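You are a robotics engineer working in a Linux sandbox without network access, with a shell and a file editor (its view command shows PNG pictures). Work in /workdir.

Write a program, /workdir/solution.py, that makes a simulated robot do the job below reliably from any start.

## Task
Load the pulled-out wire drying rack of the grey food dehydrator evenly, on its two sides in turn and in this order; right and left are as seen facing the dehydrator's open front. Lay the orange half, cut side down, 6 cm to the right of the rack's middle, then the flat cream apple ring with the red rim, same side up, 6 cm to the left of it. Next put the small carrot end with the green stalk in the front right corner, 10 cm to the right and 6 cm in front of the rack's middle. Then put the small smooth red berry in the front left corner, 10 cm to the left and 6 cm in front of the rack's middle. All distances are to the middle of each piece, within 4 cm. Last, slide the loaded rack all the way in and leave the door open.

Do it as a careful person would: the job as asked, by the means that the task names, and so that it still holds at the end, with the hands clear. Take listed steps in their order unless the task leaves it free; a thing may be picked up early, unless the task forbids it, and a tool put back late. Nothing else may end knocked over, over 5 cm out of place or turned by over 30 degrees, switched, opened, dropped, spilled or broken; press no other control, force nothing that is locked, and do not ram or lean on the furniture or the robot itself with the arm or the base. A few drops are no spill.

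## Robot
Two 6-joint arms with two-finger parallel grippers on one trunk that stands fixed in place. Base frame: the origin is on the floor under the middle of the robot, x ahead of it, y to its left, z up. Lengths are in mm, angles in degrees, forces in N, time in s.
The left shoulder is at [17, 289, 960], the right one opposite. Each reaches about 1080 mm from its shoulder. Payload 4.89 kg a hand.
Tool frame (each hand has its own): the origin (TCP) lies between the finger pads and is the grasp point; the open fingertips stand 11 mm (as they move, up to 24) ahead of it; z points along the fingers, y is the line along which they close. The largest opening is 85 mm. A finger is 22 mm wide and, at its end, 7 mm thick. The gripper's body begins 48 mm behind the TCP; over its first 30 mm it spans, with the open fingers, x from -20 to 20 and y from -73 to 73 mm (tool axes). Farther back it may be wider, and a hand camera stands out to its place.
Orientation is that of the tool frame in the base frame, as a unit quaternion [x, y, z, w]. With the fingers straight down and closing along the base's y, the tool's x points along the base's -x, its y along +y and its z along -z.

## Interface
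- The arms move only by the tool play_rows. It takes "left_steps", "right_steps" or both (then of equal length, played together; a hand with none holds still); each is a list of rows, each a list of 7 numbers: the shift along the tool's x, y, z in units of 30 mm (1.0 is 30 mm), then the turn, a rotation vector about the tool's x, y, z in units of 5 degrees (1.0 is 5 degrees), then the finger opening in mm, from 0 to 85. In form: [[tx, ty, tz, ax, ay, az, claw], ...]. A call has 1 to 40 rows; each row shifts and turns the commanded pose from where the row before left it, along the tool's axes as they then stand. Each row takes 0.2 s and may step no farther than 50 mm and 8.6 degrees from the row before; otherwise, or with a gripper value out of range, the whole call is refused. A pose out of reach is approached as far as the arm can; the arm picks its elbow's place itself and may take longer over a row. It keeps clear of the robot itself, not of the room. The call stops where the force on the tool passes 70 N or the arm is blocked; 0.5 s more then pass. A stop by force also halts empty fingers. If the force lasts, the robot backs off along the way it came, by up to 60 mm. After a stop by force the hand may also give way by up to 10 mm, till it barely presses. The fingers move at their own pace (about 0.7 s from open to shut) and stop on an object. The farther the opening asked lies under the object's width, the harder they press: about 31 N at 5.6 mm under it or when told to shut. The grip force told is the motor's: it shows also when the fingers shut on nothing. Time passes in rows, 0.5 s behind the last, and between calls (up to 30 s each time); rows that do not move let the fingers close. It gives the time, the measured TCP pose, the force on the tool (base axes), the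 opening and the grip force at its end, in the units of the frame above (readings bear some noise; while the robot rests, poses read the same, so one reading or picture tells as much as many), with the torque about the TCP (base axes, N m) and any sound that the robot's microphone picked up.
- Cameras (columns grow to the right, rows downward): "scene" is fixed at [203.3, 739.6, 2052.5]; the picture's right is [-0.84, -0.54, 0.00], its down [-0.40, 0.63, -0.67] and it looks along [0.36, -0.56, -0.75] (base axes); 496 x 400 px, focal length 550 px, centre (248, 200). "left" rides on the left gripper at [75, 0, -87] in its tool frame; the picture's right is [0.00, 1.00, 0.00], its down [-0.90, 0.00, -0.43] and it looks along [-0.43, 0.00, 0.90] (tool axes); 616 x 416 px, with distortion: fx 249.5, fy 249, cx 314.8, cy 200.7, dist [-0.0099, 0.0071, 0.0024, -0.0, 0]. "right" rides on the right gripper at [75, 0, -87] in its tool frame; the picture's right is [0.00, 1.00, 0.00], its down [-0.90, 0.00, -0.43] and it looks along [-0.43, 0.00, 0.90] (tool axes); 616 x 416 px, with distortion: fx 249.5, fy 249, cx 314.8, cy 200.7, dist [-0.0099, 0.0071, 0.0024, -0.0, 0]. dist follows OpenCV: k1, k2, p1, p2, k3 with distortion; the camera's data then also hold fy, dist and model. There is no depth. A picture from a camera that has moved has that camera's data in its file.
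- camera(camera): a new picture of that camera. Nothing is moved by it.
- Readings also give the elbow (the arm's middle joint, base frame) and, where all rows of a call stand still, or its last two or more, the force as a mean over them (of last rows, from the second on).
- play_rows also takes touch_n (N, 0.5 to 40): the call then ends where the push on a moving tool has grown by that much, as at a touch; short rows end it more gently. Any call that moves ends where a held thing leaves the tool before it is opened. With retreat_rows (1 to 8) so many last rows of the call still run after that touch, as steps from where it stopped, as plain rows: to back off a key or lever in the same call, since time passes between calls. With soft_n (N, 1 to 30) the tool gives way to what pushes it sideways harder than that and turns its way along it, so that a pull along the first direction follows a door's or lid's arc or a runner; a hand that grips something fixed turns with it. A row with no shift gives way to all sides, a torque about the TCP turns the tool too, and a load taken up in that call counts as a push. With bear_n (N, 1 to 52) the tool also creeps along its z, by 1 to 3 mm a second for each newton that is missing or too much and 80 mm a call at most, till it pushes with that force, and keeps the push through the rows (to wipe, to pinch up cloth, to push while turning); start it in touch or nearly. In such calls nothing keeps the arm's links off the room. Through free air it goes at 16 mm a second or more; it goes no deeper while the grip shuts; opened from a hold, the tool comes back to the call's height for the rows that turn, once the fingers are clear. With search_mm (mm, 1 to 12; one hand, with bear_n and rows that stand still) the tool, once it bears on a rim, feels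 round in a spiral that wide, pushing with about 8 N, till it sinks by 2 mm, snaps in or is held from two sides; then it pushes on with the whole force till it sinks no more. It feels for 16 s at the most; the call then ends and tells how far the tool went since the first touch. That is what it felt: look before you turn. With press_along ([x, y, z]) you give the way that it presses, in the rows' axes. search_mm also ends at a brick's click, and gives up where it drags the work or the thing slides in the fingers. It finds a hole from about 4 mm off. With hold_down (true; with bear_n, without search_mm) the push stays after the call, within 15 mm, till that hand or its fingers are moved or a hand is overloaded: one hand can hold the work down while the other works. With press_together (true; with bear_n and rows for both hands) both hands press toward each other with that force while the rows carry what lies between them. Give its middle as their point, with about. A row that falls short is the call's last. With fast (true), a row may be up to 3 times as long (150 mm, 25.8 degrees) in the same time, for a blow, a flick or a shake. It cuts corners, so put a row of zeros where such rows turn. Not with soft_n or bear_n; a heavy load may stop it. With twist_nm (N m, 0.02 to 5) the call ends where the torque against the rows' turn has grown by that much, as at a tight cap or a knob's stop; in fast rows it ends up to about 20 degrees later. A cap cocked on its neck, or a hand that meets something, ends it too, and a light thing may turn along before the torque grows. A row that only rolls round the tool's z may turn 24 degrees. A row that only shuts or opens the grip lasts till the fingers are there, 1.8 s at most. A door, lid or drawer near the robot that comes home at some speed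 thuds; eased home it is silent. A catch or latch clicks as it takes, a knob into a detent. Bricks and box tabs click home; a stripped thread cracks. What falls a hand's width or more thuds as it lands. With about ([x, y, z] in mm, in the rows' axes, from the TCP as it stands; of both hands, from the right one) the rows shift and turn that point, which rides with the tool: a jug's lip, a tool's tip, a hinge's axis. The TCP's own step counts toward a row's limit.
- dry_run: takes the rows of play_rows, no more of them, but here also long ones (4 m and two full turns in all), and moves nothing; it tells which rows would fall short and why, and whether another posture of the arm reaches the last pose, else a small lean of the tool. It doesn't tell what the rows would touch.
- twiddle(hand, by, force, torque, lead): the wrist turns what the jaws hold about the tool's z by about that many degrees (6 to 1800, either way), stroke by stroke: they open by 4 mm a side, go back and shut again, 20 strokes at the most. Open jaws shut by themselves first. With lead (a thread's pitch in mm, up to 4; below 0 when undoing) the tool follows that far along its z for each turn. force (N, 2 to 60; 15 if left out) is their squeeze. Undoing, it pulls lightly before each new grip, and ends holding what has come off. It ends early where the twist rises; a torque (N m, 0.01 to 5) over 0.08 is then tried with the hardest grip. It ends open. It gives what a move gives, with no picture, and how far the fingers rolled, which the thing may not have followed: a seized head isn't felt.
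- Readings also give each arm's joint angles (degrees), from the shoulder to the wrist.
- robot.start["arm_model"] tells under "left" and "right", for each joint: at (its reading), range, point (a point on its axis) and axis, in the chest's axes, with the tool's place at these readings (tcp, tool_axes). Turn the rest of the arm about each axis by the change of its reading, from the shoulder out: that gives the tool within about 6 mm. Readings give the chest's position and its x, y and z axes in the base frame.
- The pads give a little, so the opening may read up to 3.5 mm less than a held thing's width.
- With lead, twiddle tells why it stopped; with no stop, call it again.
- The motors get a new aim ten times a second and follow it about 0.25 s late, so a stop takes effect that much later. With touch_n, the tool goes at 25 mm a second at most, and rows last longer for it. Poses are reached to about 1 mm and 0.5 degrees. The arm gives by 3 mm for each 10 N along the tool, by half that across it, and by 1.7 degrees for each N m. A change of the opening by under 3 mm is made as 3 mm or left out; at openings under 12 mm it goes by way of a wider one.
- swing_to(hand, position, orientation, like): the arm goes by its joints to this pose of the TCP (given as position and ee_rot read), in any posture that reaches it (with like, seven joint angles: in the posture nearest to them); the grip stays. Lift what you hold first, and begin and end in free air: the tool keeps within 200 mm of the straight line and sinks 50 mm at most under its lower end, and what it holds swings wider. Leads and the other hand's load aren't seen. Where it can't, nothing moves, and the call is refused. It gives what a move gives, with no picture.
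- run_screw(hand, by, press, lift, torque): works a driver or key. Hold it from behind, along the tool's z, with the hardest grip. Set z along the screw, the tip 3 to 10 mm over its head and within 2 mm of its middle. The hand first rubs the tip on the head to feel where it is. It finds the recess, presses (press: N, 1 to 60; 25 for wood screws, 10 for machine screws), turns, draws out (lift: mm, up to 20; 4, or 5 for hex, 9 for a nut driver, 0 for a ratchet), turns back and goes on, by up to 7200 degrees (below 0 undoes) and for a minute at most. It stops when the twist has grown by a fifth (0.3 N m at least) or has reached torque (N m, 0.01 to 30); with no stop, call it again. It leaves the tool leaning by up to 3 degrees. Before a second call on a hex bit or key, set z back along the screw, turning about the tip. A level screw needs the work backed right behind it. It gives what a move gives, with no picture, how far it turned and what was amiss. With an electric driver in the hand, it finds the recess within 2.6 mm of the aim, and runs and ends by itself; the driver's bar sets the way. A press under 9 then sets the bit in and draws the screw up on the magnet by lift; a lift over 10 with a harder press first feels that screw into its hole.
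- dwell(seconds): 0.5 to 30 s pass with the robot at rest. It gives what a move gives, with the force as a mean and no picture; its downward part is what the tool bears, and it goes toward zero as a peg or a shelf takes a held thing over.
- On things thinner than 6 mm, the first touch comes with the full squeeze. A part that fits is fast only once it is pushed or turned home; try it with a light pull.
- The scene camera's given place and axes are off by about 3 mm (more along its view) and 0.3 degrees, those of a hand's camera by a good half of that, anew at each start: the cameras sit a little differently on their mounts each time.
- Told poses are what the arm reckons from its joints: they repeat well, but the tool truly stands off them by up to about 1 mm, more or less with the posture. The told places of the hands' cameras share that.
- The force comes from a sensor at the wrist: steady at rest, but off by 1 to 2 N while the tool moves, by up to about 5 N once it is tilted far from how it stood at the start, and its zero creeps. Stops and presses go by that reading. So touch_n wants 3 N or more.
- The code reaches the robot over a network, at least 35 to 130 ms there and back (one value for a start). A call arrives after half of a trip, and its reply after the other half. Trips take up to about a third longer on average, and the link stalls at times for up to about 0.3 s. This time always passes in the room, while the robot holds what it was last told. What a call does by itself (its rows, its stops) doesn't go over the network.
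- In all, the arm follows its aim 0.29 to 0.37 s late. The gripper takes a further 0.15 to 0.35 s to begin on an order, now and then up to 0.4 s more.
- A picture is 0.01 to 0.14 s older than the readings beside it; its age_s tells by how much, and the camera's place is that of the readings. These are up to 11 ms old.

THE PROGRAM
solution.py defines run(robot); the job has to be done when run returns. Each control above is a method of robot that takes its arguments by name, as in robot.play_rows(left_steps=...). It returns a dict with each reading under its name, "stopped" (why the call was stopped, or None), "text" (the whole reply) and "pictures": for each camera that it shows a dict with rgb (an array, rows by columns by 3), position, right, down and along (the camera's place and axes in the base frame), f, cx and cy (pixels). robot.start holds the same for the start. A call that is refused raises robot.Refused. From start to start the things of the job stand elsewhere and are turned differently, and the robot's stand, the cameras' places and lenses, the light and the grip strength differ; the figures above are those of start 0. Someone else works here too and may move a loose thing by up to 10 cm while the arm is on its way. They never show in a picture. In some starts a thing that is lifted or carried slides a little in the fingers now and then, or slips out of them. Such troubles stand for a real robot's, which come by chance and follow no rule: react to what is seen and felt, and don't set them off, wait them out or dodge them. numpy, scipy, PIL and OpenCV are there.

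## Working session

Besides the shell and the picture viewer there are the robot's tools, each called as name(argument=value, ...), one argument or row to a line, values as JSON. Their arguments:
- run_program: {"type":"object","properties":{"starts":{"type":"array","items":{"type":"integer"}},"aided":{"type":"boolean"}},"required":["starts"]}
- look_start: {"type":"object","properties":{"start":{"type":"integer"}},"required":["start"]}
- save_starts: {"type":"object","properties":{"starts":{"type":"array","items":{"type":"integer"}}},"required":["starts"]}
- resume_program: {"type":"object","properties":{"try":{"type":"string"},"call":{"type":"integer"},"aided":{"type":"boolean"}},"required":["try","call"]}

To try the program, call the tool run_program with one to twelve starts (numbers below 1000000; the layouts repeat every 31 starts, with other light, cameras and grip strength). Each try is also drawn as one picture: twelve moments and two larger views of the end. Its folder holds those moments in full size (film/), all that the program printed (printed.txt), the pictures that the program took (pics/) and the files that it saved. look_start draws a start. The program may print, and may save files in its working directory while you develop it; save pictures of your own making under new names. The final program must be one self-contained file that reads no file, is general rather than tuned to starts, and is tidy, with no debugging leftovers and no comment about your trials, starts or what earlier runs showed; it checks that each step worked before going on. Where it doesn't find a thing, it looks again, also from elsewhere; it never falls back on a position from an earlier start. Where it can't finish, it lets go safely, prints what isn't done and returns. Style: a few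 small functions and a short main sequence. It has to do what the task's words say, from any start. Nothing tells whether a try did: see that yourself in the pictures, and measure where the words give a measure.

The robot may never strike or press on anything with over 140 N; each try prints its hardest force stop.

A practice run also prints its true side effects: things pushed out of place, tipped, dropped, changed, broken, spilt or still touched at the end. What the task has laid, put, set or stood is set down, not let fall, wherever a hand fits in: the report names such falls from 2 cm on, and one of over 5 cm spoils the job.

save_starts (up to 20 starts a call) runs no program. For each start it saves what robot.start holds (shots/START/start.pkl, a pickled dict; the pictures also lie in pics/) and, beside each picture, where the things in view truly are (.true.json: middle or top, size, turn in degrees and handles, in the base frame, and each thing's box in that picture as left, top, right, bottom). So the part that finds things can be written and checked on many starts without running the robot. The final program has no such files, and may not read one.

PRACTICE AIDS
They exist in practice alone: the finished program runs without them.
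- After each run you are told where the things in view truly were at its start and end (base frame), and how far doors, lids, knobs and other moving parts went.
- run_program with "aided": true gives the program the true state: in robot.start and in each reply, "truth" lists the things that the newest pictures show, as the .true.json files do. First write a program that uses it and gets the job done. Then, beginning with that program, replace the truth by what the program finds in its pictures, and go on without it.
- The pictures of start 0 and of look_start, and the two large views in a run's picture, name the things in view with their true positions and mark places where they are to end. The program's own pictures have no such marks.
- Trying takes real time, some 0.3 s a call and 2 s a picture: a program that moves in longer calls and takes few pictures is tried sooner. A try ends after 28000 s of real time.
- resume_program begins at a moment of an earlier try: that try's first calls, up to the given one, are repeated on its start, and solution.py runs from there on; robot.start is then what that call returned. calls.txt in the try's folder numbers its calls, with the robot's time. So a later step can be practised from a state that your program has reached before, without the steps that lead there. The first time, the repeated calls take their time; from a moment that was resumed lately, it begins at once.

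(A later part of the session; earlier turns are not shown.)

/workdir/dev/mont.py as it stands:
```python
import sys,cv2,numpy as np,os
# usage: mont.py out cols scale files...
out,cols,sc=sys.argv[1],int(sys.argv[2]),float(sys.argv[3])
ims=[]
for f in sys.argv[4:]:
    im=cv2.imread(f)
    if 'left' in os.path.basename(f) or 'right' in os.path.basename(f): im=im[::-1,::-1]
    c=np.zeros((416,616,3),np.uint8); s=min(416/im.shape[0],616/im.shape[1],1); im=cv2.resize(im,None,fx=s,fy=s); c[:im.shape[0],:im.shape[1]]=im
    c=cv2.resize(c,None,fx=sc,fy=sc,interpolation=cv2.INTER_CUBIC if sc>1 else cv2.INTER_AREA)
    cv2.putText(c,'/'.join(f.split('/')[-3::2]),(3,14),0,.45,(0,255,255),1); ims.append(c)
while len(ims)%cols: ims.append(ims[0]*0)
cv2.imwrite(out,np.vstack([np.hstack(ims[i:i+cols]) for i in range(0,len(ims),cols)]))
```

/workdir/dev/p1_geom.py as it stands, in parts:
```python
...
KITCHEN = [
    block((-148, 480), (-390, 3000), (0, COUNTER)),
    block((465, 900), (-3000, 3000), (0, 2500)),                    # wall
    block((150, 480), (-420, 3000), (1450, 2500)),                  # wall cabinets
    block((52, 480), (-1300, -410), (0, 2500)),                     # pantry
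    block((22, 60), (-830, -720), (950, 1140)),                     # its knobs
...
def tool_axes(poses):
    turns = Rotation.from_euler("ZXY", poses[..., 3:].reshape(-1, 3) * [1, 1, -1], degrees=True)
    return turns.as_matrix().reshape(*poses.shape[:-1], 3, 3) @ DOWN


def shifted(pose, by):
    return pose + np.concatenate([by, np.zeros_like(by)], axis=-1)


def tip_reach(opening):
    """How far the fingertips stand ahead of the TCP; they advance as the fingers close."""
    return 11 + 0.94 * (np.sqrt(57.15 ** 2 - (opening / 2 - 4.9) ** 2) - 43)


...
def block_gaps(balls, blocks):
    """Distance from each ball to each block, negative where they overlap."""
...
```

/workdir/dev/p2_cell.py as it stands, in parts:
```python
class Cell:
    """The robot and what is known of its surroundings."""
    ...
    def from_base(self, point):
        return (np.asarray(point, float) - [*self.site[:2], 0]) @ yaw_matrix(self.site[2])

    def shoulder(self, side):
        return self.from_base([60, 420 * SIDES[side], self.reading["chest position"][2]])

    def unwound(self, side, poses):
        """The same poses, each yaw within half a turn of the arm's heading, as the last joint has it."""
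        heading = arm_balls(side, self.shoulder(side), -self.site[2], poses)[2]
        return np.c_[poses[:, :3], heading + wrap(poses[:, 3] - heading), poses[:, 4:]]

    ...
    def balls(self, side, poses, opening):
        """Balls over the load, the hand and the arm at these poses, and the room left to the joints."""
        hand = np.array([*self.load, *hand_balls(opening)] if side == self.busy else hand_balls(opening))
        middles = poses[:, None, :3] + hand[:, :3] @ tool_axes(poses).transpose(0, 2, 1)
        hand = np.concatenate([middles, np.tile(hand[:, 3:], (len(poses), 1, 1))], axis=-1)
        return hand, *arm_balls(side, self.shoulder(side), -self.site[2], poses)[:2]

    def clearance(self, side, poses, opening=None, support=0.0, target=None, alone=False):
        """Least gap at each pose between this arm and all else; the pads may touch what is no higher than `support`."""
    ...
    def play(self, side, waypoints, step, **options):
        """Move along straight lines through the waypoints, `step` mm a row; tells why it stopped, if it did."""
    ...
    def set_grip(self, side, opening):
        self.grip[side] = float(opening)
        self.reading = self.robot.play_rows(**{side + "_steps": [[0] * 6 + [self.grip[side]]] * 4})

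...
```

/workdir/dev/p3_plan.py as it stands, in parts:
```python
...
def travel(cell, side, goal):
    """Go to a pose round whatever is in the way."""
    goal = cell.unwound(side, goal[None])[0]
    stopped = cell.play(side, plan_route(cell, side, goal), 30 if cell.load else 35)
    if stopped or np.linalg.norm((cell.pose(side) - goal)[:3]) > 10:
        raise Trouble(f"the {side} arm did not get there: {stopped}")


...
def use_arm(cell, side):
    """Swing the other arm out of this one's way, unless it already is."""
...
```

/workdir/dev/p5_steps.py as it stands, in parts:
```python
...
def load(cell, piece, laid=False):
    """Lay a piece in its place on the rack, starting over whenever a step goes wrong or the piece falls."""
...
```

```bash
cd /workdir && sed -n 1,32p runs/019_start21/log.txt | cut -c1-200; echo; sed -n 1,28p runs/019_start18/log.txt | cut -c1-220;  echo; grep -n -B8 -A12 'Trying' runs/019_start7/log.txt | cut -c1-200
```

```text
   3.8 cpu   0 play use_arm/travel l [-744.8  683.  1278.9   49.2   -0.1    0.2] F [-0.9, -0.1, -0.2] grip 85.0 85.1 0.0 
   7.1 cpu   0 play aim_came/travel r [-151.2   -0.4 1369.9    0.    -0.2    9.9] F [0.9, -0.1, 0.4] grip 85.0 85.1 0.1 
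       picture 1 right find_dehydrator/run/run/<module>
   9.7 cpu   0 play aim_came/travel r [ -99.2 -269.3 1255.9    0.3    0.4   10.1] F [1.7, -0.5, 0.5] grip 85.0 85.1 0.0 
       picture 2 right look/search/load/run
          true orange half [ -98.3 -328.8  932. ] tilt 0
          true apple ring [-79.2 380.4 917. ] tilt 0
          true carrot end [ -15.6 -295.6  924. ] tilt 0
          true berry [ -6.4 466.  927. ] tilt 8
  12.0 cpu   1 set_ take/reach_ r [ -99.2 -269.2 1255.9    0.2    0.2   10.1] F [2.1, 0.1, 0.1] grip 85.0 85.1 0.0 
  14.4 cpu   1 play reach_fo/travel r [-138.3 -351.4 1025.4   30.1    0.2   30.1] F [1.1, -0.8, 0.9] grip 85.0 85.1 0.1 
       picture 3 right look/reach_for/take/load
          true orange half [ -98.3 -328.8  932. ] tilt 0
          true apple ring [-79.2 380.4 917. ] tilt 0
          true carrot end [ -15.6 -295.6  924. ] tilt 0
          true berry [ -6.4 466.  927. ] tilt 8
  17.6 cpu   1 play reach_fo/move r [-114.3 -337.4  979.1   30.     0.1   30.2] F [0.6, -0.1, 1.7] grip 85.0 85.1 0.1 
       picture 4 right look/reach_for/take/load
          true orange half [ -98.3 -328.8  932. ] tilt 0
          true apple ring [-79.2 380.4 917. ] tilt 0
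          true carrot end [ -15.6 -295.6  924. ] tilt 0
          true berry [ -6.4 466.  927. ] tilt 8
  19.9 cpu   1 play reach_fo/move r [ -99.1 -329.7  947.6   30.1   -0.3   30.1] F [0.5, -1.1, 0.1] grip 85.0 85.1 0.1 
  21.7 cpu   1 play reach_fo/move r [ -99.4 -329.1  933.9   29.5   -0.2   29.6] F [1.0, -0.6, 1.4] grip 85.0 85.1 0.1 
  24.0 cpu   1 play take/reach_ r [ -98.9 -329.4  929.1   29.8   -0.    29.6] F [1.1, 0.3, 1.3] grip 85.0 85.1 0.1 stopped in row 9 (right hand): TOUCH
  24.9 cpu   1 play reach_fo/move r [ -98.9 -329.2  933.8   30.2    0.3   30.4] F [1.4, -0.4, 0.1] grip 85.0 85.1 0.0 
  27.8 cpu   1 set_ load/take r [ -99.6 -329.7  935.3   30.2   -0.    30.3] F [-1.0, 1.8, 6.3] grip 60.5 64.1 17.3 
  30.2 cpu   1 set_ load/take r [ -99.2 -329.7  935.9   30.4    0.    30.4] F [2.3, 0.0, 6.5] grip 57.0 60.8 17.9 
  31.3 cpu   1 grip load/take r [ -99.2 -329.7  935.9   30.4    0.    30.4] F [2.1, 0.0, 6.4] grip 57.0 60.8 17.7 
  32.4 cpu   1 play take/move r [ -98.8 -328.2  957.1   29.8    0.1   29.9] F [0.5, 0.0, -0.9] grip 57.0 60.8 18.2 
  36.8 cpu   2 play put/travel r [ -13.3  -60.8 1074.4    0.1    0.    30.4] F [0.8, -0.9, 0.4] grip 57.0 60.8 17.7 
  38.4 cpu   2 play load/put r [ -12.4  -60.  1056.1    0.2   -0.1   29.9] F [0.9, -0.1, 0.4] grip 57.0 60.8 17.6 

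   1.9 cpu   0 play use_arm/travel r [-420.7 -720.7 1280.3  -37.1    0.1   -0. ] F [0.0, 1.0, 0.2] grip 85.0 85.3 0.0 
   4.5 cpu   0 play aim_came/travel l [-207.8   -0.3 1338.1    0.     0.    19.9] F [0.2, 0.9, 0.4] grip 85.0 85.3 0.0 
       picture 1 left find_dehydrator/run/run/<module>
   8.9 cpu   0 play use_arm/travel l [-408.9  584.1 1279.9   34.    -0.3    0.2] F [0.1, 0.0, 0.2] grip 85.0 85.3 0.0 
  12.9 cpu   0 play aim_came/travel r [-100.5 -269.4 1256.8   -0.1   -0.3    9.8] F [-0.4, 0.3, 0.7] grip 85.0 85.3 0.1 
       picture 2 right look/search/load/run
          true orange half [ 227. -260.  932.] tilt 0
          true apple ring [177. 380. 917.] tilt 0
          true carrot end [  -2. -290.  924.] tilt 0
          true berry [-35. 358. 927.] tilt 8
  15.1 cpu   1 set_ take/reach_ r [-100.5 -270.2 1256.9   -0.1   -0.1    9.9] F [-0.5, 0.9, 0.6] grip 85.0 85.3 0.2 
  22.9 cpu   1 play reach_fo/travel r [ 164.6 -282.1 1013.  -159.7    0.1  -45. ] F [-0.9, 2.8, 0.4] grip 85.0 85.3 0.2 
       picture 3 right look/reach_for/take/load
          true orange half [ 227. -260.  932.] tilt 0
          true apple ring [177. 380. 917.] tilt 0
          true carrot end [  -2. -290.  924.] tilt 0
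          true berry [-35. 358. 927.] tilt 8
  26.2 cpu   1 play reach_fo/move r [ 199.6 -270.   971.7 -160.1    0.   -45.1] F [-0.5, 2.1, 0.9] grip 85.0 85.3 0.1 
       picture 4 right look/reach_for/take/load
          true orange half [ 227. -260.  932.] tilt 0
          true apple ring [177. 380. 917.] tilt 0
          true carrot end [  -2. -290.  924.] tilt 0
          true berry [-35. 358. 927.] tilt 8
  28.7 cpu   1 play reach_fo/move r [ 220.2 -262.5  950.4 -160.1    0.   -45.1] F [-0.7, 2.2, 1.4] grip 85.0 85.3 0.0 stopped in row 5 (right hand): the arm was blocked (forearm on something outside); the commanded pose 
Trying the orange half again: stopped in row 5 (right hand): the arm was blocked (forearm on something outside); the commanded pose is now the measured one
  30.2 cpu   1 set_ load/withdr r [ 220.2 -262.6  950.4 -160.1    0.   -45.1] F [-0.7, 2.3, 1.3] grip 85.0 85.3 0.0 
  35.1 cpu   1 play load/withdr r [ 160.8 -284.4 1028.1 -160.1    0.   -45.1] F [0.2, 2.2, 0.8] grip 85.0 85.3 0.0 
  37.2 cpu   2 set_ take/reach_ r [ 161.  -284.1 1028.1 -160.1    0.   -45.1] F [0.2, 2.2, 0.8] grip 85.0 85.3 0.0 

24-  19.7 cpu   1 play reach_fo/move r [ 204.6 -260.6  934.2   10.1    0.4   34.9] F [0.5, -0.7, -0.7] grip 85.0 85.2 0.0 
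25-  22.4 cpu   1 play take/reach_ r [ 205.3 -260.2  929.    10.1   -0.1   35. ] F [0.4, -1.0, 0.1] grip 85.0 85.2 0.2 stopped in row 11 (right hand): TOUCH
26-  23.4 cpu   1 play reach_fo/move r [ 205.2 -260.3  932.9   10.1   -0.1   35. ] F [-0.6, -0.3, -0.5] grip 85.0 85.2 0.1 
27-  25.8 cpu   1 set_ load/take r [ 205.1 -259.8  934.5   10.1   -0.    34.6] F [0.3, 0.7, 2.2] grip 60.5 65.7 15.6 
28-  28.0 cpu   1 set_ load/take r [ 204.9 -260.3  934.7   10.     0.    34.7] F [0.6, -0.2, 2.1] grip 57.0 64.8 20.6 
29-  29.1 cpu   1 grip load/take r [ 204.9 -260.3  934.7   10.     0.    34.7] F [0.6, 0.3, 2.1] grip 57.0 64.8 20.3 
30-  30.3 cpu   1 play take/move r [ 204.8 -260.6  957.6   10.    -0.3   35.1] F [-0.2, -0.2, -1.5] grip 57.0 64.8 20.5 
31-  32.4 cpu   1 play put/travel r [ 112.  -281.3 1023.    10.8   -0.2   40.5] F [0.4, -1.4, -1.3] grip 57.0 57.7 0.1 stopped in row 5 (right hand): the held thing left the tool; the commanded pose i
32:Trying the orange half again: the right arm did not get there: stopped in row 5 (right hand): the held thing left the tool; the commanded pose is now the measured one
33-  33.4 cpu   1 grip holds/<genex r [ 112.  -281.1 1023.3   10.8   -0.2   40.4] F [0.0, -0.7, -0.9] grip 57.0 57.7 0.0 
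34-  34.4 cpu   1 grip holds/<genex r [ 112.  -281.1 1023.2   10.8   -0.2   40.4] F [-0.2, -0.5, -0.9] grip 57.0 57.7 0.0 
35-  36.5 cpu   1 set_ load/withdr r [ 112.  -281.1 1023.2   10.8   -0.2   40.4] F [-0.5, -0.8, -1.1] grip 85.0 85.2 0.1 
36-  37.7 cpu   1 play load/withdr r [ 112.  -281.2 1037.    10.8   -0.2   40.3] F [-0.6, -0.1, -1.9] grip 85.0 85.2 0.0 
37-  40.1 cpu   1 play aim_came/travel r [-101.2 -270.6 1256.6    0.     0.2   10.3] F [0.4, -0.3, -1.1] grip 85.0 85.2 0.1 
38-       picture 5 right look/search/load/run
39-          true orange half [ 166. -273.  932.] tilt 0
40-          true apple ring [ 25. 422. 917.] tilt 0
41-          true carrot end [   6. -303.  924.] tilt 0
42-          true berry [-49. 243. 927.] tilt 8
43-  42.2 cpu   2 set_ take/reach_ r [-100.8 -270.5 1256.8    0.1    0.2   10.3] F [0.1, -0.2, 0.4] grip 85.0 85.2 0.0 
44-  44.9 cpu   2 play reach_fo/travel r [ 127.9 -280.2 1029.2    9.9   -0.2   24.8] F [-0.3, -0.4, 0.3] grip 85.0 85.2 0.1 
--
100- 109.4 cpu   4 set_ load/take l [ 27.7 423.  933.4  20.1   0.1  14.8] F [-0.7, -0.4, 0.1] grip 69.5 70.4 0.0 
101- 111.2 cpu   4 set_ load/take l [ 27.7 423.  933.5  20.1   0.1  14.8] F [-0.5, -0.1, 0.6] grip 66.0 66.7 1.1 
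102- 112.2 cpu   4 grip load/take l [ 27.7 423.  933.5  20.1   0.1  14.8] F [-0.4, -0.3, 0.5] grip 66.0 66.7 1.2 
103- 114.3 cpu   4 set_ load/take l [ 27.7 423.  933.5  20.1   0.1  14.8] F [-0.4, -0.1, 0.2] grip 68.5 69.8 0.1 
104- 116.5 cpu   4 set_ load/take l [ 27.7 423.  933.9  20.1   0.1  14.8] F [-0.6, -0.1, 0.5] grip 65.0 66.0 3.0 
105- 117.6 cpu   4 grip load/take l [ 27.7 423.  933.9  20.1   0.1  14.8] F [-0.3, -0.2, 0.8] grip 65.0 66.0 3.2 
106- 118.8 cpu   4 play take/move l [ 26.9 422.9 958.3  20.1   0.1  14.8] F [0.0, 0.2, 0.2] grip 65.0 66.0 2.4 
107- 124.7 cpu   5 play put/travel l [ -68.7   60.  1188.5   -3.7    0.1   22.1] F [-0.7, -1.2, -0.2] grip 65.0 65.7 1.7 stopped in row 23 (left hand): the held thing left the tool; the commanded pose
108:Trying the apple ring again: the left arm did not get there: stopped in row 23 (left hand): the held thing left the tool; the commanded pose is now the measured one
109- 125.8 cpu   5 grip holds/<genex l [ -68.7   60.1 1188.5   -3.7    0.1   22.1] F [-0.5, -0.8, 0.5] grip 65.0 65.7 2.0 
110- 126.8 cpu   5 grip holds/<genex l [ -68.7   60.1 1188.5   -3.7    0.1   22.1] F [-0.6, -0.7, 0.2] grip 65.0 65.7 2.1 
111- 128.0 cpu   5 play load/withdr l [ -69.3   60.  1202.8   -3.7    0.1   22.1] F [-1.1, -0.7, -0.4] grip 65.0 65.7 1.9 
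112- 129.7 cpu   5 play put/travel l [   0.2   59.8 1074.6   20.1   -0.3   22.2] F [-0.6, 0.7, 0.6] grip 65.0 65.7 1.5 
113- 131.1 cpu   5 play load/put l [   1.3   60.9 1056.4   20.1    0.3   22.1] F [0.3, 0.3, 0.8] grip 65.0 65.7 2.0 
114- 133.6 cpu   5 play load/put l [   0.3   60.7 1046.1   19.6    0.2   22.1] F [-0.8, -0.1, 1.9] grip 65.0 65.7 2.3 stopped in row 10 (left hand): TOUCH
115- 134.6 cpu   5 grip holds/<genex l [   0.4   60.7 1046.1   19.7    0.3   22.1] F [-0.6, -0.1, 1.5] grip 65.0 65.7 2.3 
116- 135.7 cpu   5 grip holds/<genex l [   0.4   60.7 1046.1   19.7    0.3   22.1] F [-0.6, -0.1, 1.2] grip 65.0 65.7 1.9 
117- 137.5 cpu   5 set_ load/put l [   0.4   60.7 1046.1   19.7    0.3   22.1] F [-0.6, 0.0, 1.5] grip 85.0 85.2 0.1 
118- 140.1 cpu   5 play put/move l [ -31.3   48.7 1143.5   20.2   -0.2   22.2] F [-0.1, -0.6, 0.2] grip 85.0 85.2 0.0 
119-       picture 11 left look/put/load/run
120-          true orange half [ -11.  -61. 1044.] tilt 0
```

```bash
cd /workdir && cat dev/dent.py dev/x_grip.py; grep -E 'blocked|TOUCH|picture' runs/019_start18/log.txt | cut -c1-130 | head -50; python3 - <<'E'
import pickle,numpy as np,sys
np.set_printoptions(suppress=True,precision=1,linewidth=200)
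src=''.join(open(f'/workdir/dev/{n}.py').read() for n in ['p0_head','p1_geom','p2_cell','p3_plan'])
exec(src)
d=pickle.load(open('/workdir/runs/019_start18/p004.pkl','rb'))
class R: start=d['reading']
c=Cell(R); c.site=d['site']
print(c.site,c.shoulder('right'),c.shoulder('left'))
print(d['reading']['right_joint angles'], c.from_base(d['reading']['right_elbow']))
for pose in [c.pose('right'),np.array([220.2,-262.5,950.4,-160.1,0.,-45.1])]:
    hand,arm,room=c.balls('right',pose[None],85)
    b=np.concatenate([hand,arm],1)[0]
    g=block_gaps(b,KITCHEN)
    print(pose,room)
    for i in range(len(b)): 
        if g[i,3:5].min()<80: print(i,b[i],g[i,3:5])
print(arm[0])
E
ls runs/019_start18/film; python3 dev/mont.py tmp/a.png 2 1.3 runs/019_start18/film/01_*.png runs/019_start18/film/02_*.png
```

```text
import pickle,sys,numpy as np,cv2
ims=[]
for tag,p in pickle.load(open(sys.argv[1],'rb')):
    im=p['rgb'][::-1,::-1][110:260,230:380].astype(np.float32)
    big=cv2.resize(im,None,fx=4,fy=4,interpolation=cv2.INTER_CUBIC)
    m=((big[...,0]-big[...,2])/(big.sum(-1)+20)>float(sys.argv[2])).astype(np.uint8)
    m=cv2.morphologyEx(m,cv2.MORPH_OPEN,np.ones((9,9),np.uint8))
    c=max(cv2.findContours(m,0,1)[0],key=cv2.contourArea); c=cv2.convexHull(c); x,y,w,h=cv2.boundingRect(c)
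    print(tag,'w',w/4,'h',h/4,'cx',(x+w/2)/4,'area',cv2.contourArea(c)/16)
    b=big.clip(0,255).astype(np.uint8)[...,::-1].copy(); cv2.drawContours(b,[c],-1,(0,255,0),1); ims.append(cv2.resize(b,None,fx=.45,fy=.45,interpolation=cv2.INTER_AREA))
cv2.imwrite('/workdir/tmp/a.png',np.hstack(ims))
import pickle,numpy as np
def run(robot):
    st=robot.start
    side=min(('left','right'),key=lambda s:st[s+'_position'][2])
    t=[st['t']]
    def g(x,n=1):
        r=robot.play_rows(**{side+'_steps':[[0]*6+[float(x)]]*n})
        r2=robot.dwell(seconds=0.5)
        print('  ask %.1f'%x,'%.1fs'%(r['t']-t[0]),'read',r[side+'_opening'],r[side+'_gripper_force'],'|',r2[side+'_opening'],r2[side+'_gripper_force'],(r['stopped'] or '')[:60],(r2['stopped'] or '')[:60],end=' '); t[0]=r2['t']
        return r2[side+'_gripper_force']
       picture 1 left find_dehydrator/run/run/<module>
       picture 2 right look/search/load/run
       picture 3 right look/reach_for/take/load
       picture 4 right look/reach_for/take/load
  28.7 cpu   1 play reach_fo/move r [ 220.2 -262.5  950.4 -160.1    0.   -45.1] F [-0.7, 2.2, 1.4] grip 85.0 85.3 0.0 stopped in r
Trying the orange half again: stopped in row 5 (right hand): the arm was blocked (forearm on something outside); the commanded pos
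       picture 5 right look/reach_for/take/load
       picture 6 right look/reach_for/take/load
  44.0 cpu   2 play reach_fo/move r [ 220.2 -261.9  950.3 -159.6    0.   -45.2] F [-0.3, 2.2, 1.4] grip 85.0 85.3 0.0 stopped in r
Trying the orange half again: stopped in row 5 (right hand): the arm was blocked (forearm on something outside); the commanded pos
       picture 7 right look/reach_for/take/load
       picture 8 right look/reach_for/take/load
  59.2 cpu   3 play reach_fo/move r [ 219.3 -262.6  952.1 -160.1    0.   -44.4] F [-0.1, 2.0, 0.7] grip 85.0 85.3 0.1 stopped in r
Trying the orange half again: stopped in row 5 (right hand): the arm was blocked (forearm on something outside); the commanded pos
       picture 9 right look/reach_for/take/load
       picture 10 right look/reach_for/take/load
  77.1 cpu   4 play reach_fo/move r [ 209.3 -263.1  950.1 -159.7   -0.2  -44.9] F [0.3, 2.1, 0.7] grip 85.0 85.3 0.0 stopped in ro
Trying the orange half again: stopped in row 2 (right hand): the arm was blocked (forearm on something outside); the commanded pos
       picture 11 right look/reach_for/take/load
       picture 12 right look/reach_for/take/load
  92.7 cpu   5 play reach_fo/move r [ 220.4 -262.2  949.9 -160.2    0.1  -45.1] F [-0.3, 2.2, 0.5] grip 85.0 85.3 0.1 stopped in r
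Trying the orange half again: stopped in row 5 (right hand): the arm was blocked (forearm on something outside); the commanded pos
       picture 13 right look/reach_for/take/load
       picture 14 right look/reach_for/take/load
 109.9 cpu   6 play reach_fo/move r [ 209.2 -262.8  950.  -160.2   -0.2  -44.7] F [0.3, 2.2, 1.1] grip 85.0 85.3 0.1 stopped in ro
Trying the orange half again: stopped in row 5 (right hand): the arm was blocked (forearm on something outside); the commanded pos
       picture 15 right look/reach_for/take/load
       picture 16 right look/reach_for/take/load
 131.7 cpu   7 play take/reach_ r [ 216.5 -261.4  929.6 -159.7    0.   -44.9] F [-1.0, 2.4, 1.9] grip 85.0 85.3 0.5 stopped in row
 139.4 cpu   7 play take/move r [ 220.3 -262.3  935.  -160.2    0.1  -45.1] F [0.1, 1.9, 0.6] grip 57.0 65.2 21.8 stopped in row 3
Trying the orange half again: stopped in row 3 (right hand): the arm was blocked (forearm on something outside); the commanded pos
 142.9 cpu   7 play load/withdr r [ 219.5 -262.3  934.7 -160.1   -0.   -44.6] F [-1.9, 1.3, 5.8] grip 57.0 65.5 22.4 stopped in ro
       picture 17 right look/search/load/run
       picture 18 right look/reach_for/take/load
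       picture 19 right look/reach_for/take/load
 173.8 cpu   9 play take/reach_ r [ 194.5 -254.9  929.4   10.    -0.    35.2] F [-0.1, 2.0, 2.3] grip 85.0 85.3 0.3 stopped in row
 190.8 cpu  10 play load/put r [ -13.7  -59.5 1046.8  -20.1   -0.1   34.8] F [0.3, 2.6, 1.8] grip 57.0 65.5 23.7 stopped in row 9 
       picture 20 right look/put/load/run
       picture 21 left look/reach_for/take/load
       picture 22 left look/reach_for/take/load
 220.6 cpu  11 play take/reach_ l [178.1 379.9 928.  -20.    0.1  20.2] F [0.4, 0.3, 1.0] grip 85.0 85.3 0.5 stopped in row 11 (le
 266.1 cpu  12 play load/put l [   0.8   59.9 1046.9    0.2   -0.2   20. ] F [-0.3, -0.1, 0.5] grip 62.0 63.4 3.4 stopped in row 1
       picture 23 left look/put/load/run
       picture 24 right look/reach_for/take/load
       picture 25 right look/reach_for/take/load
 296.7 cpu  14 play take/reach_ r [  -1.7 -290.2  933.8  -39.7    0.     0.1] F [0.4, 0.2, 1.2] grip 56.0 56.5 0.1 stopped in row 
 313.9 cpu  14 play load/put r [ -60.2 -100.3 1051.5   30.1   -0.     0.1] F [0.0, 0.2, 1.2] grip 24.0 28.1 9.1 stopped in row 10 
       picture 26 right look/put/load/run
       picture 27 left look/reach_for/take/load
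       picture 28 left look/reach_for/take/load
[800.  60.   0.] [-740.  -480.   960.1] [-740.   360.   960.1]
[1.3, 53.6, 0.0, 57.1, 154.3, 77.0, 166.7] [-398.1 -465.  1211.8]
[ 199.6 -270.   971.7 -160.1    0.   -45.1] [6.4]
2 [ 206.5 -320.1  982.3   12. ] [ 77.9 413.9]
4 [ 190.2 -333.5 1002.1   20. ] [ 56.5 387.9]
6 [ 161.5 -339.6 1031.    20. ] [ 50.4 373.7]
9 [ 121.  -298.4 1055.    42. ] [ 69.6 384. ]
14 [  96.3 -307.3 1081.1   42. ] [ 60.7 372.3]
15 [  69.7 -317.  1109.3   42. ] [ 51.  361.1]
16 [  33.  -330.2 1148.1   44. ] [ 38.  345.9]
17 [   2.2 -329.1 1108.    43. ] [ 52.  348.4]
19 [ -32.9 -379.9 1073.6   43. ] [ 47.1 301.5]
20 [ -31.8 -428.4 1073.6   43. ] [ 40.8 253.5]
21 [ -30.7 -476.9 1073.6   43. ] [ 39.7 205.8]
22 [ -31.2 -456.9 1073.6   45. ] [ 38.2 223.4]
23 [ -61.7 -458.2 1085.1   45. ] [ 68.7 229.9]
[ 220.2 -262.5  950.4 -160.1    0.   -45.1] [6.]
4 [ 210.8 -326.   980.7   20. ] [ 64.  401.9]
6 [ 182.1 -332.1 1009.7   20. ] [ 57.9 386.7]
9 [ 141.6 -291.  1033.7   42. ] [ 77.  394.7]
14 [ 117.  -299.9 1059.8   42. ] [ 68.1 382. ]
15 [  90.3 -309.5 1088.    42. ] [ 58.5 369.6]
16 [  53.7 -322.8 1126.9   44. ] [ 43.2 353.2]
17 [  22.9 -322.  1086.7   43. ] [ 49.7 355. ]
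18 [ -22.  -323.4 1043.9   43. ] [ 70.9 356. ]
19 [ -11.7 -373.1 1052.2   43. ] [ 30.7 305.5]
20 [ -10.2 -421.6 1052.2   43. ] [ 19.2 257.2]
21 [  -8.7 -470.  1052.2   43. ] [ 17.7 208.8]
22 [  -9.3 -450.1 1052.2   45. ] [ 16.3 226.8]
23 [ -40.1 -451.6 1063.1   45. ] [ 47.1 230.5]
24 [ -70.8 -453.2 1074.    45. ] [ 77.8 237.5]
[[  22.9 -322.  1086.7   43. ]
 [ -22.  -323.4 1043.9   43. ]
 [ -11.7 -373.1 1052.2   43. ]
 [ -10.2 -421.6 1052.2   43. ]
 [  -8.7 -470.  1052.2   43. ]
 [  -9.3 -450.1 1052.2   45. ]
 [ -40.1 -451.6 1063.1   45. ]
 [ -70.8 -453.2 1074.    45. ]
 [-101.6 -454.7 1084.9   45. ]
 [-132.4 -456.3 1095.8   45. ]
 [-163.1 -457.8 1106.8   45. ]
 [-193.9 -459.4 1117.7   45. ]
 [-224.6 -460.9 1128.6   45. ]
 [-255.4 -462.4 1139.5   45. ]
 [-286.1 -464.  1150.4   45. ]
 [-316.9 -465.5 1161.3   45. ]
 [-347.6 -467.1 1172.2   45. ]
 [-378.4 -468.6 1183.1   45. ]
 [-379.  -448.7 1183.1   60. ]
 [-382.8 -328.7 1183.1   60. ]
 [-382.7 -330.7 1183.1   62. ]
 [-455.1 -333.  1138.5   62. ]
 [-527.4 -335.3 1093.9   62. ]
 [-599.7 -337.5 1049.3   62. ]
 [-672.  -339.8 1004.7   62. ]
 [-744.3 -342.1  960.1   62. ]]
00_0s.png
01_29s.png
02_50s.png
03_79s.png
04_106s.png
05_133s.png
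06_158s.png
07_198s.png
08_247s.png
09_314s.png
10_371s.png
11_456s.png
```

View /workdir/tmp/a.png

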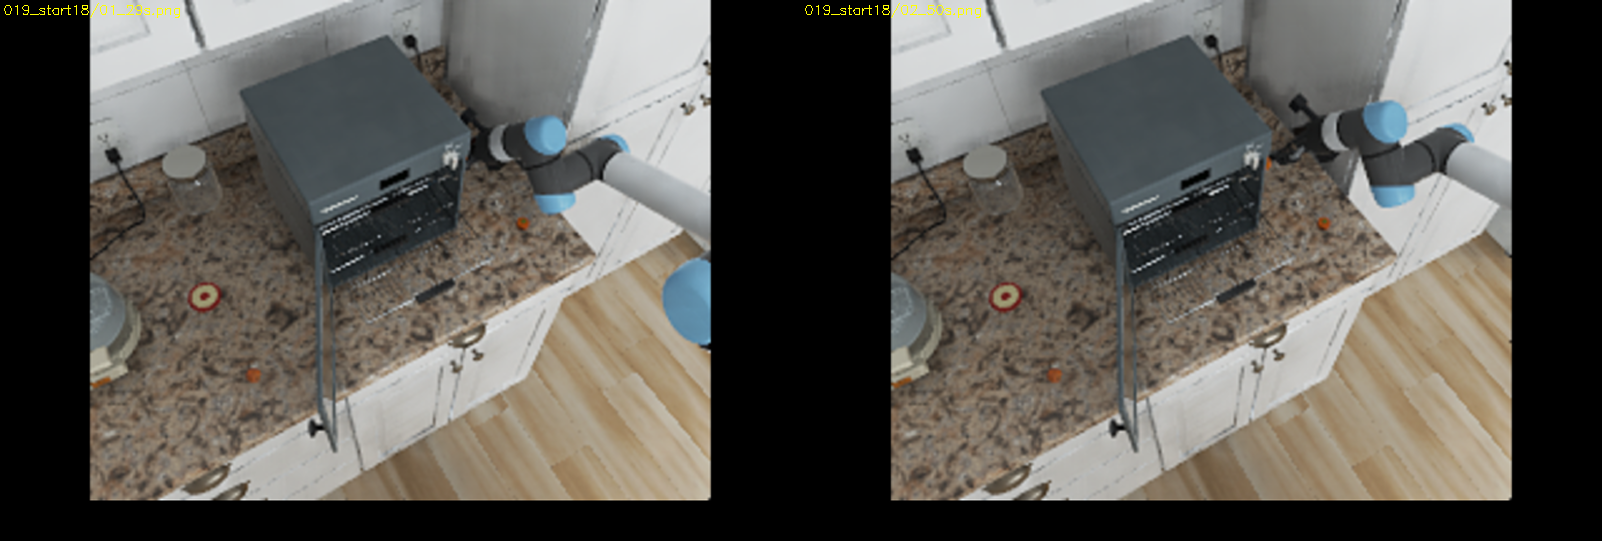

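```bash
cd /workdir/dev && cat > x_exp.py <<'E'
def run(robot):
    cell=Cell(robot)
    r=[t for t in robot.start['truth'] if t['name']=='dehydrator middle rack'][0]
    cell.site=np.array([*r['top'][:2],r['yaw']+90])
    use_arm(cell,'right')
    def probe(name,start,by):
        start=cell.unwound('right',np.array([start],float))[0]
        travel(cell,'right',start)
        s=cell.play('right',[shifted(start,np.array(by,float))],1.5)
        p=cell.pose('right'); hand,arm,room=cell.balls('right',p[None],85)
        print(name,p,s); print(' wrist3',hand[0,-1],'\n',arm[0,:7])
        cell.play('right',[start],10)
    probe('top',(130,250,1075,30,0,0),(0,0,-60))
    probe('top, tilted',(230,260,1190,30,0,40),(0,0,-70))
    probe('counter',(180,-270,1110,150,-29,-80),(0,0,-100))
E
cat p0_head.py p1_geom.py p2_cell.py p3_plan.py x_exp.py > ../solution.py; cd ..; python3 - <<'E'
import numpy as np,pickle,time
np.set_printoptions(suppress=True,precision=1,linewidth=200)
exec(open('/workdir/solution.py').read())
d=pickle.load(open('/workdir/shots/21/start.pkl','rb'))
class R: start=d
c=Cell(R); c.site=np.array([502,-559,-45.])
for p in [(130,250,1075,30,0,0),(130,250,1030,30,0,0),(230,260,1190,30,0,40),(200,260,1190,30,0,40),(250,-270,1110,140,0,-75),(250,-270,1110,150,-29,-80),(200,-270,1110,90,-75,0),(200,-270,1110,90,75,0),(250,-270,1110,0,0,70),(250,-270,1010,0,0,70)]:
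    p=np.array([p],float); hand,arm,room=c.balls('right',p,85)
    print(p,tool_axes(p)[0,:,2],room,c.clearance('right',p,85,alone=True),hand[0,-1],arm[0,[1,2,4,5,8]].tolist() and arm[0,[1,2,4,5,8],:3].ravel())
print(d['arm_model']['right'])
E
```

```text
[[ 130.  250. 1075.   30.    0.    0.]] [ 0.  0. -1.] [54.6] [17.9] [ 130.  250. 1325.   44.] [  32.8  194.3 1317.    68.1  156.9 1317.   116.3   72.7 1317.   106.4   90.1 1317.    22.2   39.9 1320.3]
[[ 130.  250. 1030.   30.    0.    0.]] [ 0.  0. -1.] [60.3] [-3.] [ 130.  250. 1280.   44.] [  32.8  194.3 1272.    68.1  156.9 1272.   116.3   72.7 1272.   106.4   90.1 1272.    23.1   40.4 1286. ]
[[ 230.  260. 1190.   30.    0.   40.]] [ 0.6  0.3 -0.8] [65.6] [11.4] [  90.8  179.7 1381.5   44. ] [  18.1  144.5 1303.5   48.3  103.6 1311.2   90.9   16.5 1311.2   82.2   34.5 1311.2   -4.6   -9.9 1321.6]
[[ 200.  260. 1190.   30.    0.   40.]] [ 0.6  0.3 -0.8] [70.2] [11.4] [  60.8  179.7 1381.5   44. ] [ -11.   142.9 1303.4   20.1  102.6 1311.1   64.6   16.4 1311.1   55.4   34.2 1311.1  -30.2  -11.9 1323.7]
[[ 250. -270. 1110.  140.    0.  -75.]] [ 0.7 -0.6 -0.3] [3.4] [-59.] [  65.  -114.8 1174.7   44. ] [  36.1 -116.9 1066.2   35.7 -167.  1077.6   27.7 -263.7 1077.6   29.4 -243.7 1077.6  -40.3 -239.7 1146.4]
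[[ 250. -270. 1110.  150.  -29.  -80.]] [ 0.9 -0.4 -0.2] [24.5] [-19.9] [  26.3 -165.1 1148.    44. ] [  16.3 -165.  1036.1    8.1 -214.3 1048.   -11.4 -309.4 1048.    -7.4 -289.8 1048.   -68.2 -279.1 1124.1]
[[ 200. -270. 1110.   90.  -75.    0.]] [ 1.  -0.  -0.3] [30.2] [33.] [ -41.5 -270.  1174.7   44. ] [ -62.4 -254.1 1065.5  -83.6 -299.5 1077.  -130.6 -384.4 1077.  -120.9 -366.9 1077.  -176.7 -338.  1152.3]
[[ 200. -270. 1110.   90.   75.    0.]] [-1.   0.  -0.3] [-57.3] [-171.9] [ 441.5 -270.  1174.7   44. ] [ 404.8 -263.4 1280.6  396.8 -312.8 1269.1  375.1 -407.4 1269.1  379.6 -387.9 1269.1  278.7 -366.6 1229.7]
[[ 250. -270. 1110.    0.    0.   70.]] [ 0.9  0.  -0.3] [39.1] [32.5] [  15.1 -270.  1195.5   44. ] [ -15.2 -252.2 1088.9  -32.5 -299.4 1100.   -73.7 -387.1 1100.   -65.2 -369.  1100.  -129.5 -340.8 1168.4]
[[ 250. -270. 1010.    0.    0.   70.]] [ 0.9  0.  -0.3] [35.4] [27.9] [  15.1 -270.  1095.5   44. ] [ -15.2 -252.2  988.9  -32.5 -299.4 1000.   -73.7 -387.1 1000.   -65.2 -369.  1000.  -109.4 -350.2 1085.4]
{'at': [-93.38, -10.75, 0.0, 78.68, 68.0, 90.05, -93.32], 'range': [[-170.0, 170.0], [-95.0, 112.0], [0.0, 0.0], [2.0, 164.0], [-66.0, 273.0], [-170.0, 170.0], [-175.0, 175.0]], 'point': [[60.0, -420.0, 0.0], [197.8, -428.1, 0.0], [197.8, -428.1, 0.0], [71.7, -341.3, 417.5], [50.3, -703.9, 564.8], [177.1, -711.4, 564.8], [171.1, -811.3, 465.0]], 'axis': [[0.0, 0.0, 1.0], [0.9983, -0.0589, 0.0], [0.0, 0.0, 0.0], [0.9983, -0.0589, 0.0], [-0.9983, 0.0589, 0.0], [0.0589, 0.9983, -0.0012], [-0.001, -0.0011, -1.0]], 'slides': [False, False, False, False, False, False, False], 'tcp': [170.9, -811.5, 322.9], 'tool_axes': [[-1.0, 0.001, 0.001], [0.001, 1.0, -0.0011], [-0.001, -0.0011, -1.0]]}
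```

```bash
cd /workdir/dev && python3 - <<'E'
s=open('x_exp.py').read()
a=s.index("    probe('top',")
s=s[:a]+'''    cell.set_grip('right',0)
    probe('top',(130,250,1075,30,0,0),(0,0,-60))
    probe('counter',(150,-330,1040,90,-75,0),(0,0,-70))
    probe('pantry front',(-30,-520,1150,-20,0,70),(80,0,0),touch_n=4); print(tool_axes(cell.pose('right'))[:,2]*tip_reach(0))
    probe('pantry side',(140,-330,1100,0,0,30),(0,-70,0),touch_n=4)
    probe('door top',(-93,225,1220,0,0,0),(0,0,-50),touch_n=3); print(tip_reach(0))
'''
s=s.replace("def probe(name,start,by):","def probe(name,start,by,**k):").replace(",1.5)",",1.5,**k)").replace("p[None],85)","p[None],0)").replace("print(' wrist3',hand[0,-1],'\\n',arm[0,:7])","print(' wrist3',hand[0,-1],arm[0,[1,2,5]].ravel(),'model',cell.clearance('right',p[None]))")
s='np.set_printoptions(suppress=True,precision=1,linewidth=200)\n'+s
open('x_exp.py','w').write(s)
E
cat p0_head.py p1_geom.py p2_cell.py p3_plan.py x_exp.py > ../solution.py
```

```text
(no output)
```

run_program(
  starts=[21],
  aided=true,
)

```text
start 21: the program crashed; ended at 30 s after 6 calls; force stops 1, the hardest at 70 N; side effects: none; picture: runs/020_start21/film.png
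truly, at the start (base frame, mm): orange half middle [200.0, -722.0, 932.0], turned 138.0 degrees; dehydrator middle rack top [502.0, -559.0, 1026.0], turned -135.0 degrees; apple ring middle [715.0, -234.0, 917.0], turned 36.0 degrees; carrot end middle [282.0, -757.0, 924.0], turned -154.0 degrees; frozen strawberry middle [827.0, -225.0, 927.0], turned 105.0 degrees; dehydrator middle tray middle [515.0, -571.0, 1024.0], slid to 170.0 (shut 0.0, open 170.0); dehydrator dial middle [454.0, -666.0, 1196.0], turned to 0.0 degrees (shut 0.0, open 180.0); upper pantry left door middle [115.0, -1043.0, 1597.0], turned to 0.0 degrees (shut 0.0, open 92.0); dehydrator door middle [591.0, -332.0, 1041.0], turned to 115.0 degrees (shut 0.0, open 115.0)
truly, at the end (base frame, mm): orange half middle [200.0, -722.0, 932.0], turned 138.0 degrees; dehydrator middle rack top [502.0, -559.0, 1026.0], turned -135.0 degrees; apple ring middle [715.0, -234.0, 917.0], turned 36.0 degrees; carrot end middle [282.0, -757.0, 924.0], turned -154.0 degrees; frozen strawberry middle [827.0, -225.0, 927.0], turned 105.0 degrees; dehydrator middle tray middle [515.0, -571.0, 1024.0], slid to 170.0 (shut 0.0, open 170.0); dehydrator dial middle [454.0, -666.0, 1196.0], turned to 0.0 degrees (shut 0.0, open 180.0); food dehydrator cord middle [643.0, -1011.0, 963.0]; dehydrator top tray middle [635.0, -691.0, 1094.0], slid to 0.0 (shut 0.0, open 170.0); food dehydrator plug middle [640.0, -1092.0, 1080.0], turned -135.0 degrees; dehydrator bottom tray middle [635.0, -691.0, 954.0], slid to 0.0 (shut 0.0, open 170.0); food dehydrator middle [648.0, -704.0, 1071.0], turned -135.0 degrees; pot cabinet drawer middle [491.0, -660.0, 785.0], slid to 0.0 (shut 0.0, open 384.0)
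truly, parts that move: dehydrator middle tray slides from 0 (shut) to 170 (open) mm: 170 at the start, 170 to 170 on the way, 170 at the end; dehydrator dial turns from 0 (shut) to 180 (open) degrees: 0 at the start, 0 to 0 on the way, 0 at the end; upper pantry left door turns from 0 (shut) to 92 (open) degrees: 0 at the start, 0 to 0 on the way, 0 at the end; dehydrator door turns from 0 (shut) to 115 (open) degrees: 115 at the start, 115 to 115 on the way, 115 at the end; dehydrator top tray slides from 0 (shut) to 170 (open) mm: 0 at the start, 0 to 0 on the way, 0 at the end; dehydrator bottom tray slides from 0 (shut) to 170 (open) mm: 0 at the start, 0 to 0 on the way, 0 at the end; egg cooker lid turns from 0 (shut) to 100 (open) degrees: -0 at the start, -0 to -0 on the way, -0 at the end; egg cooker button slides from 0 (shut) to 3 (open) mm: -0 at the start, -0 to -0 on the way, -0 at the end
top [ 132.4  250.  1060.5   29.7   -0.1    1.1] stopped in row 28 (right hand): the arm was blocked (forearm on something outside); the commanded pose is now the measured one
 wrist3 [ 128.3  248.  1310.5   44. ] [  31.2  192.5 1300.4   43.    66.4  155.1 1300.6   43.   104.6   88.2 1300.6   45. ] model [17.8]
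Traceback (most recent call last):
  File "solution.py", line 394, in run
    probe('counter',(150,-330,1040,90,-75,0),(0,0,-70))
    ~~~~~^^^^^^^^^^^^^^^^^^^^^^^^^^^^^^^^^^^^^^^^^^^^^^
  File "solution.py", line 387, in probe
    travel(cell,'right',start)
    ~~~~~~^^^^^^^^^^^^^^^^^^^^
  File "solution.py", line 294, in travel
    raise Trouble(f"the {side} arm did not get there: {stopped}")
<run_path>.Trouble: the right arm did not get there: stopped in row 33 (right hand): the force on the tool passed its limit at 70 N (the readings are from after the stop); the commanded pose is now the measured one
```

```bash
cd /workdir && cat runs/020_start21/calls.txt | cut -c1-300; ls runs/020_start21/film
```

```text
1 3.8 s play_rows
2 6.3 s play_rows
3 14.1 s play_rows
4 21.0 s play_rows
5 22.2 s play_rows
6 30.2 s play_rows
00_0s.png
01_0s.png
02_6s.png
03_6s.png
04_14s.png
05_14s.png
06_21s.png
07_21s.png
08_30s.png
09_30s.png
10_30s.png
11_30s.png
```

View /workdir/runs/020_start21/film.png

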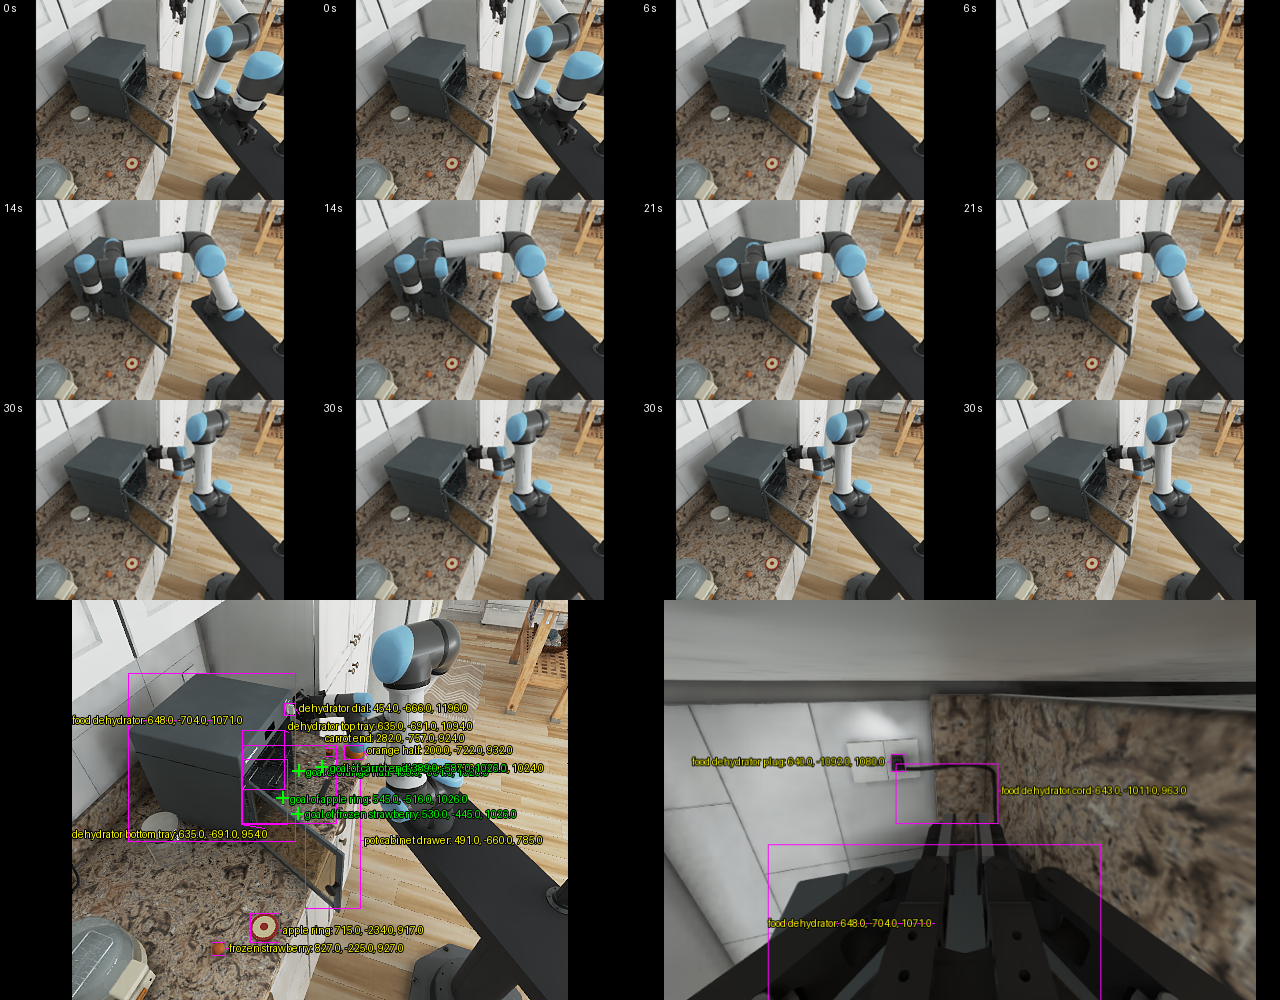

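```bash
cd /workdir/dev && cat > x_exp.py <<'E'
np.set_printoptions(suppress=True,precision=1,linewidth=200)
def run(robot):
    cell=Cell(robot)
    r=[t for t in robot.start['truth'] if t['name']=='dehydrator middle rack'][0]
    cell.site=np.array([*r['top'][:2],r['yaw']+90])
    use_arm(cell,'right')
    def probe(name,start,by,n=40,**k):
        start=cell.unwound('right',np.array([start],float))[0]
        travel(cell,'right',start); by=np.array(by,float); f0=np.array(cell.reading['right_wrist_force'])
        for i in range(1,n):
            before=cell.pose('right'); goal=shifted(start,by*i)
            s=cell.play('right',[goal],20,**k); p=cell.pose('right')
            if s or np.linalg.norm((p-goal)[:3])>2.5 or np.linalg.norm(cell.reading['right_wrist_force']-f0)>4: break
        hand,arm,room=cell.balls('right',before[None],0)
        print(name,'before',before,'after',p,(s or '')[:90],cell.reading['right_wrist_force']-f0); print(' wrist3',hand[0,-1],arm[0,[1,2,5]].ravel(),'model',cell.clearance('right',before[None]),'tip',before[:3]+tool_axes(before)[:,2]*tip_reach(0))
        cell.play('right',[start],10)
    cell.set_grip('right',0)
    probe('top',(130,250,1060,30,0,0),(0,0,-2))
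    probe('door top',(-93,225,1200,0,0,0),(0,0,-1.5),14)
    probe('pantry front',(-10,-520,1150,-20,0,60),(2,0,0))
    probe('pantry side',(140,-360,1100,0,0,30),(0,-2,0))
    probe('counter',(150,-300,1025,-90,75,0),(0,0,-2))
E
cat p0_head.py p1_geom.py p2_cell.py p3_plan.py x_exp.py > ../solution.py; cd ..; python3 - <<'E'
import numpy as np,pickle,time
np.set_printoptions(suppress=True,precision=1,linewidth=200)
exec(open('/workdir/solution.py').read())
d=pickle.load(open('/workdir/shots/21/start.pkl','rb'))
class R: start=d
c=Cell(R); c.site=np.array([502,-559,-45.])
for p in [(130,250,1060,30,0,0),(-93,225,1200,0,0,0),(-10,-520,1150,-20,0,60),(140,-360,1100,0,0,30),(150,-300,1025,-90,75,0)]:
    p=np.array([p],float); hand,arm,room=c.balls('right',p,1)
    print(p,tool_axes(p)[0,:,2],room,c.clearance('right',p,1,alone=True),hand[0,-1],arm[0,[1,2,5],:3].ravel())
E
```

```text
[[ 130.  250. 1060.   30.    0.    0.]] [ 0.  0. -1.] [56.6] [17.9] [ 130.  250. 1310.   44.] [  32.8  194.3 1302.    68.1  156.9 1302.   106.4   90.1 1302. ]
[[ -93.  225. 1200.    0.    0.    0.]] [ 0.  0. -1.] [68.3] [-3.1] [ -93.  225. 1450.   44.] [-179.   153.3 1442.  -137.8  122.6 1442.   -88.5   63.4 1442. ]
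[[ -10. -520. 1150.  -20.    0.   60.]] [ 0.8 -0.3 -0.5] [25.7] [36.] [-213.4 -446.  1275.    44. ] [-228.  -372.2 1191.6 -274.  -393.7 1200.1 -348.2 -414.3 1200.1]
[[ 140. -360. 1100.    0.    0.   30.]] [ 0.5  0.  -0.9] [48.5] [-14.1] [  15.  -360.  1316.5   44. ] [ -63.2 -300.5 1262.1  -83.7 -347.4 1267.2 -128.8 -409.8 1267.2]
[[ 150. -300. 1025.  -90.   75.    0.]] [ 1.   0.  -0.3] [19.9] [24.6] [ -91.5 -300.  1089.7   44. ] [-112.2 -277.8  981.6 -139.9 -319.5  993.  -187.4 -380.2  993. ]
```

```bash
cd /workdir/dev && sed -i "s/probe('pantry side',(140,-360,1100,0,0,30)/probe('pantry side',(100,-365,1100,-25,0,45)/; s/probe('counter',(150,-300,1025,-90,75,0)/probe('counter',(170,-320,1020,-90,75,0)/" x_exp.py && cat p0_head.py p1_geom.py p2_cell.py p3_plan.py x_exp.py > ../solution.py
```

```text
(no output)
```

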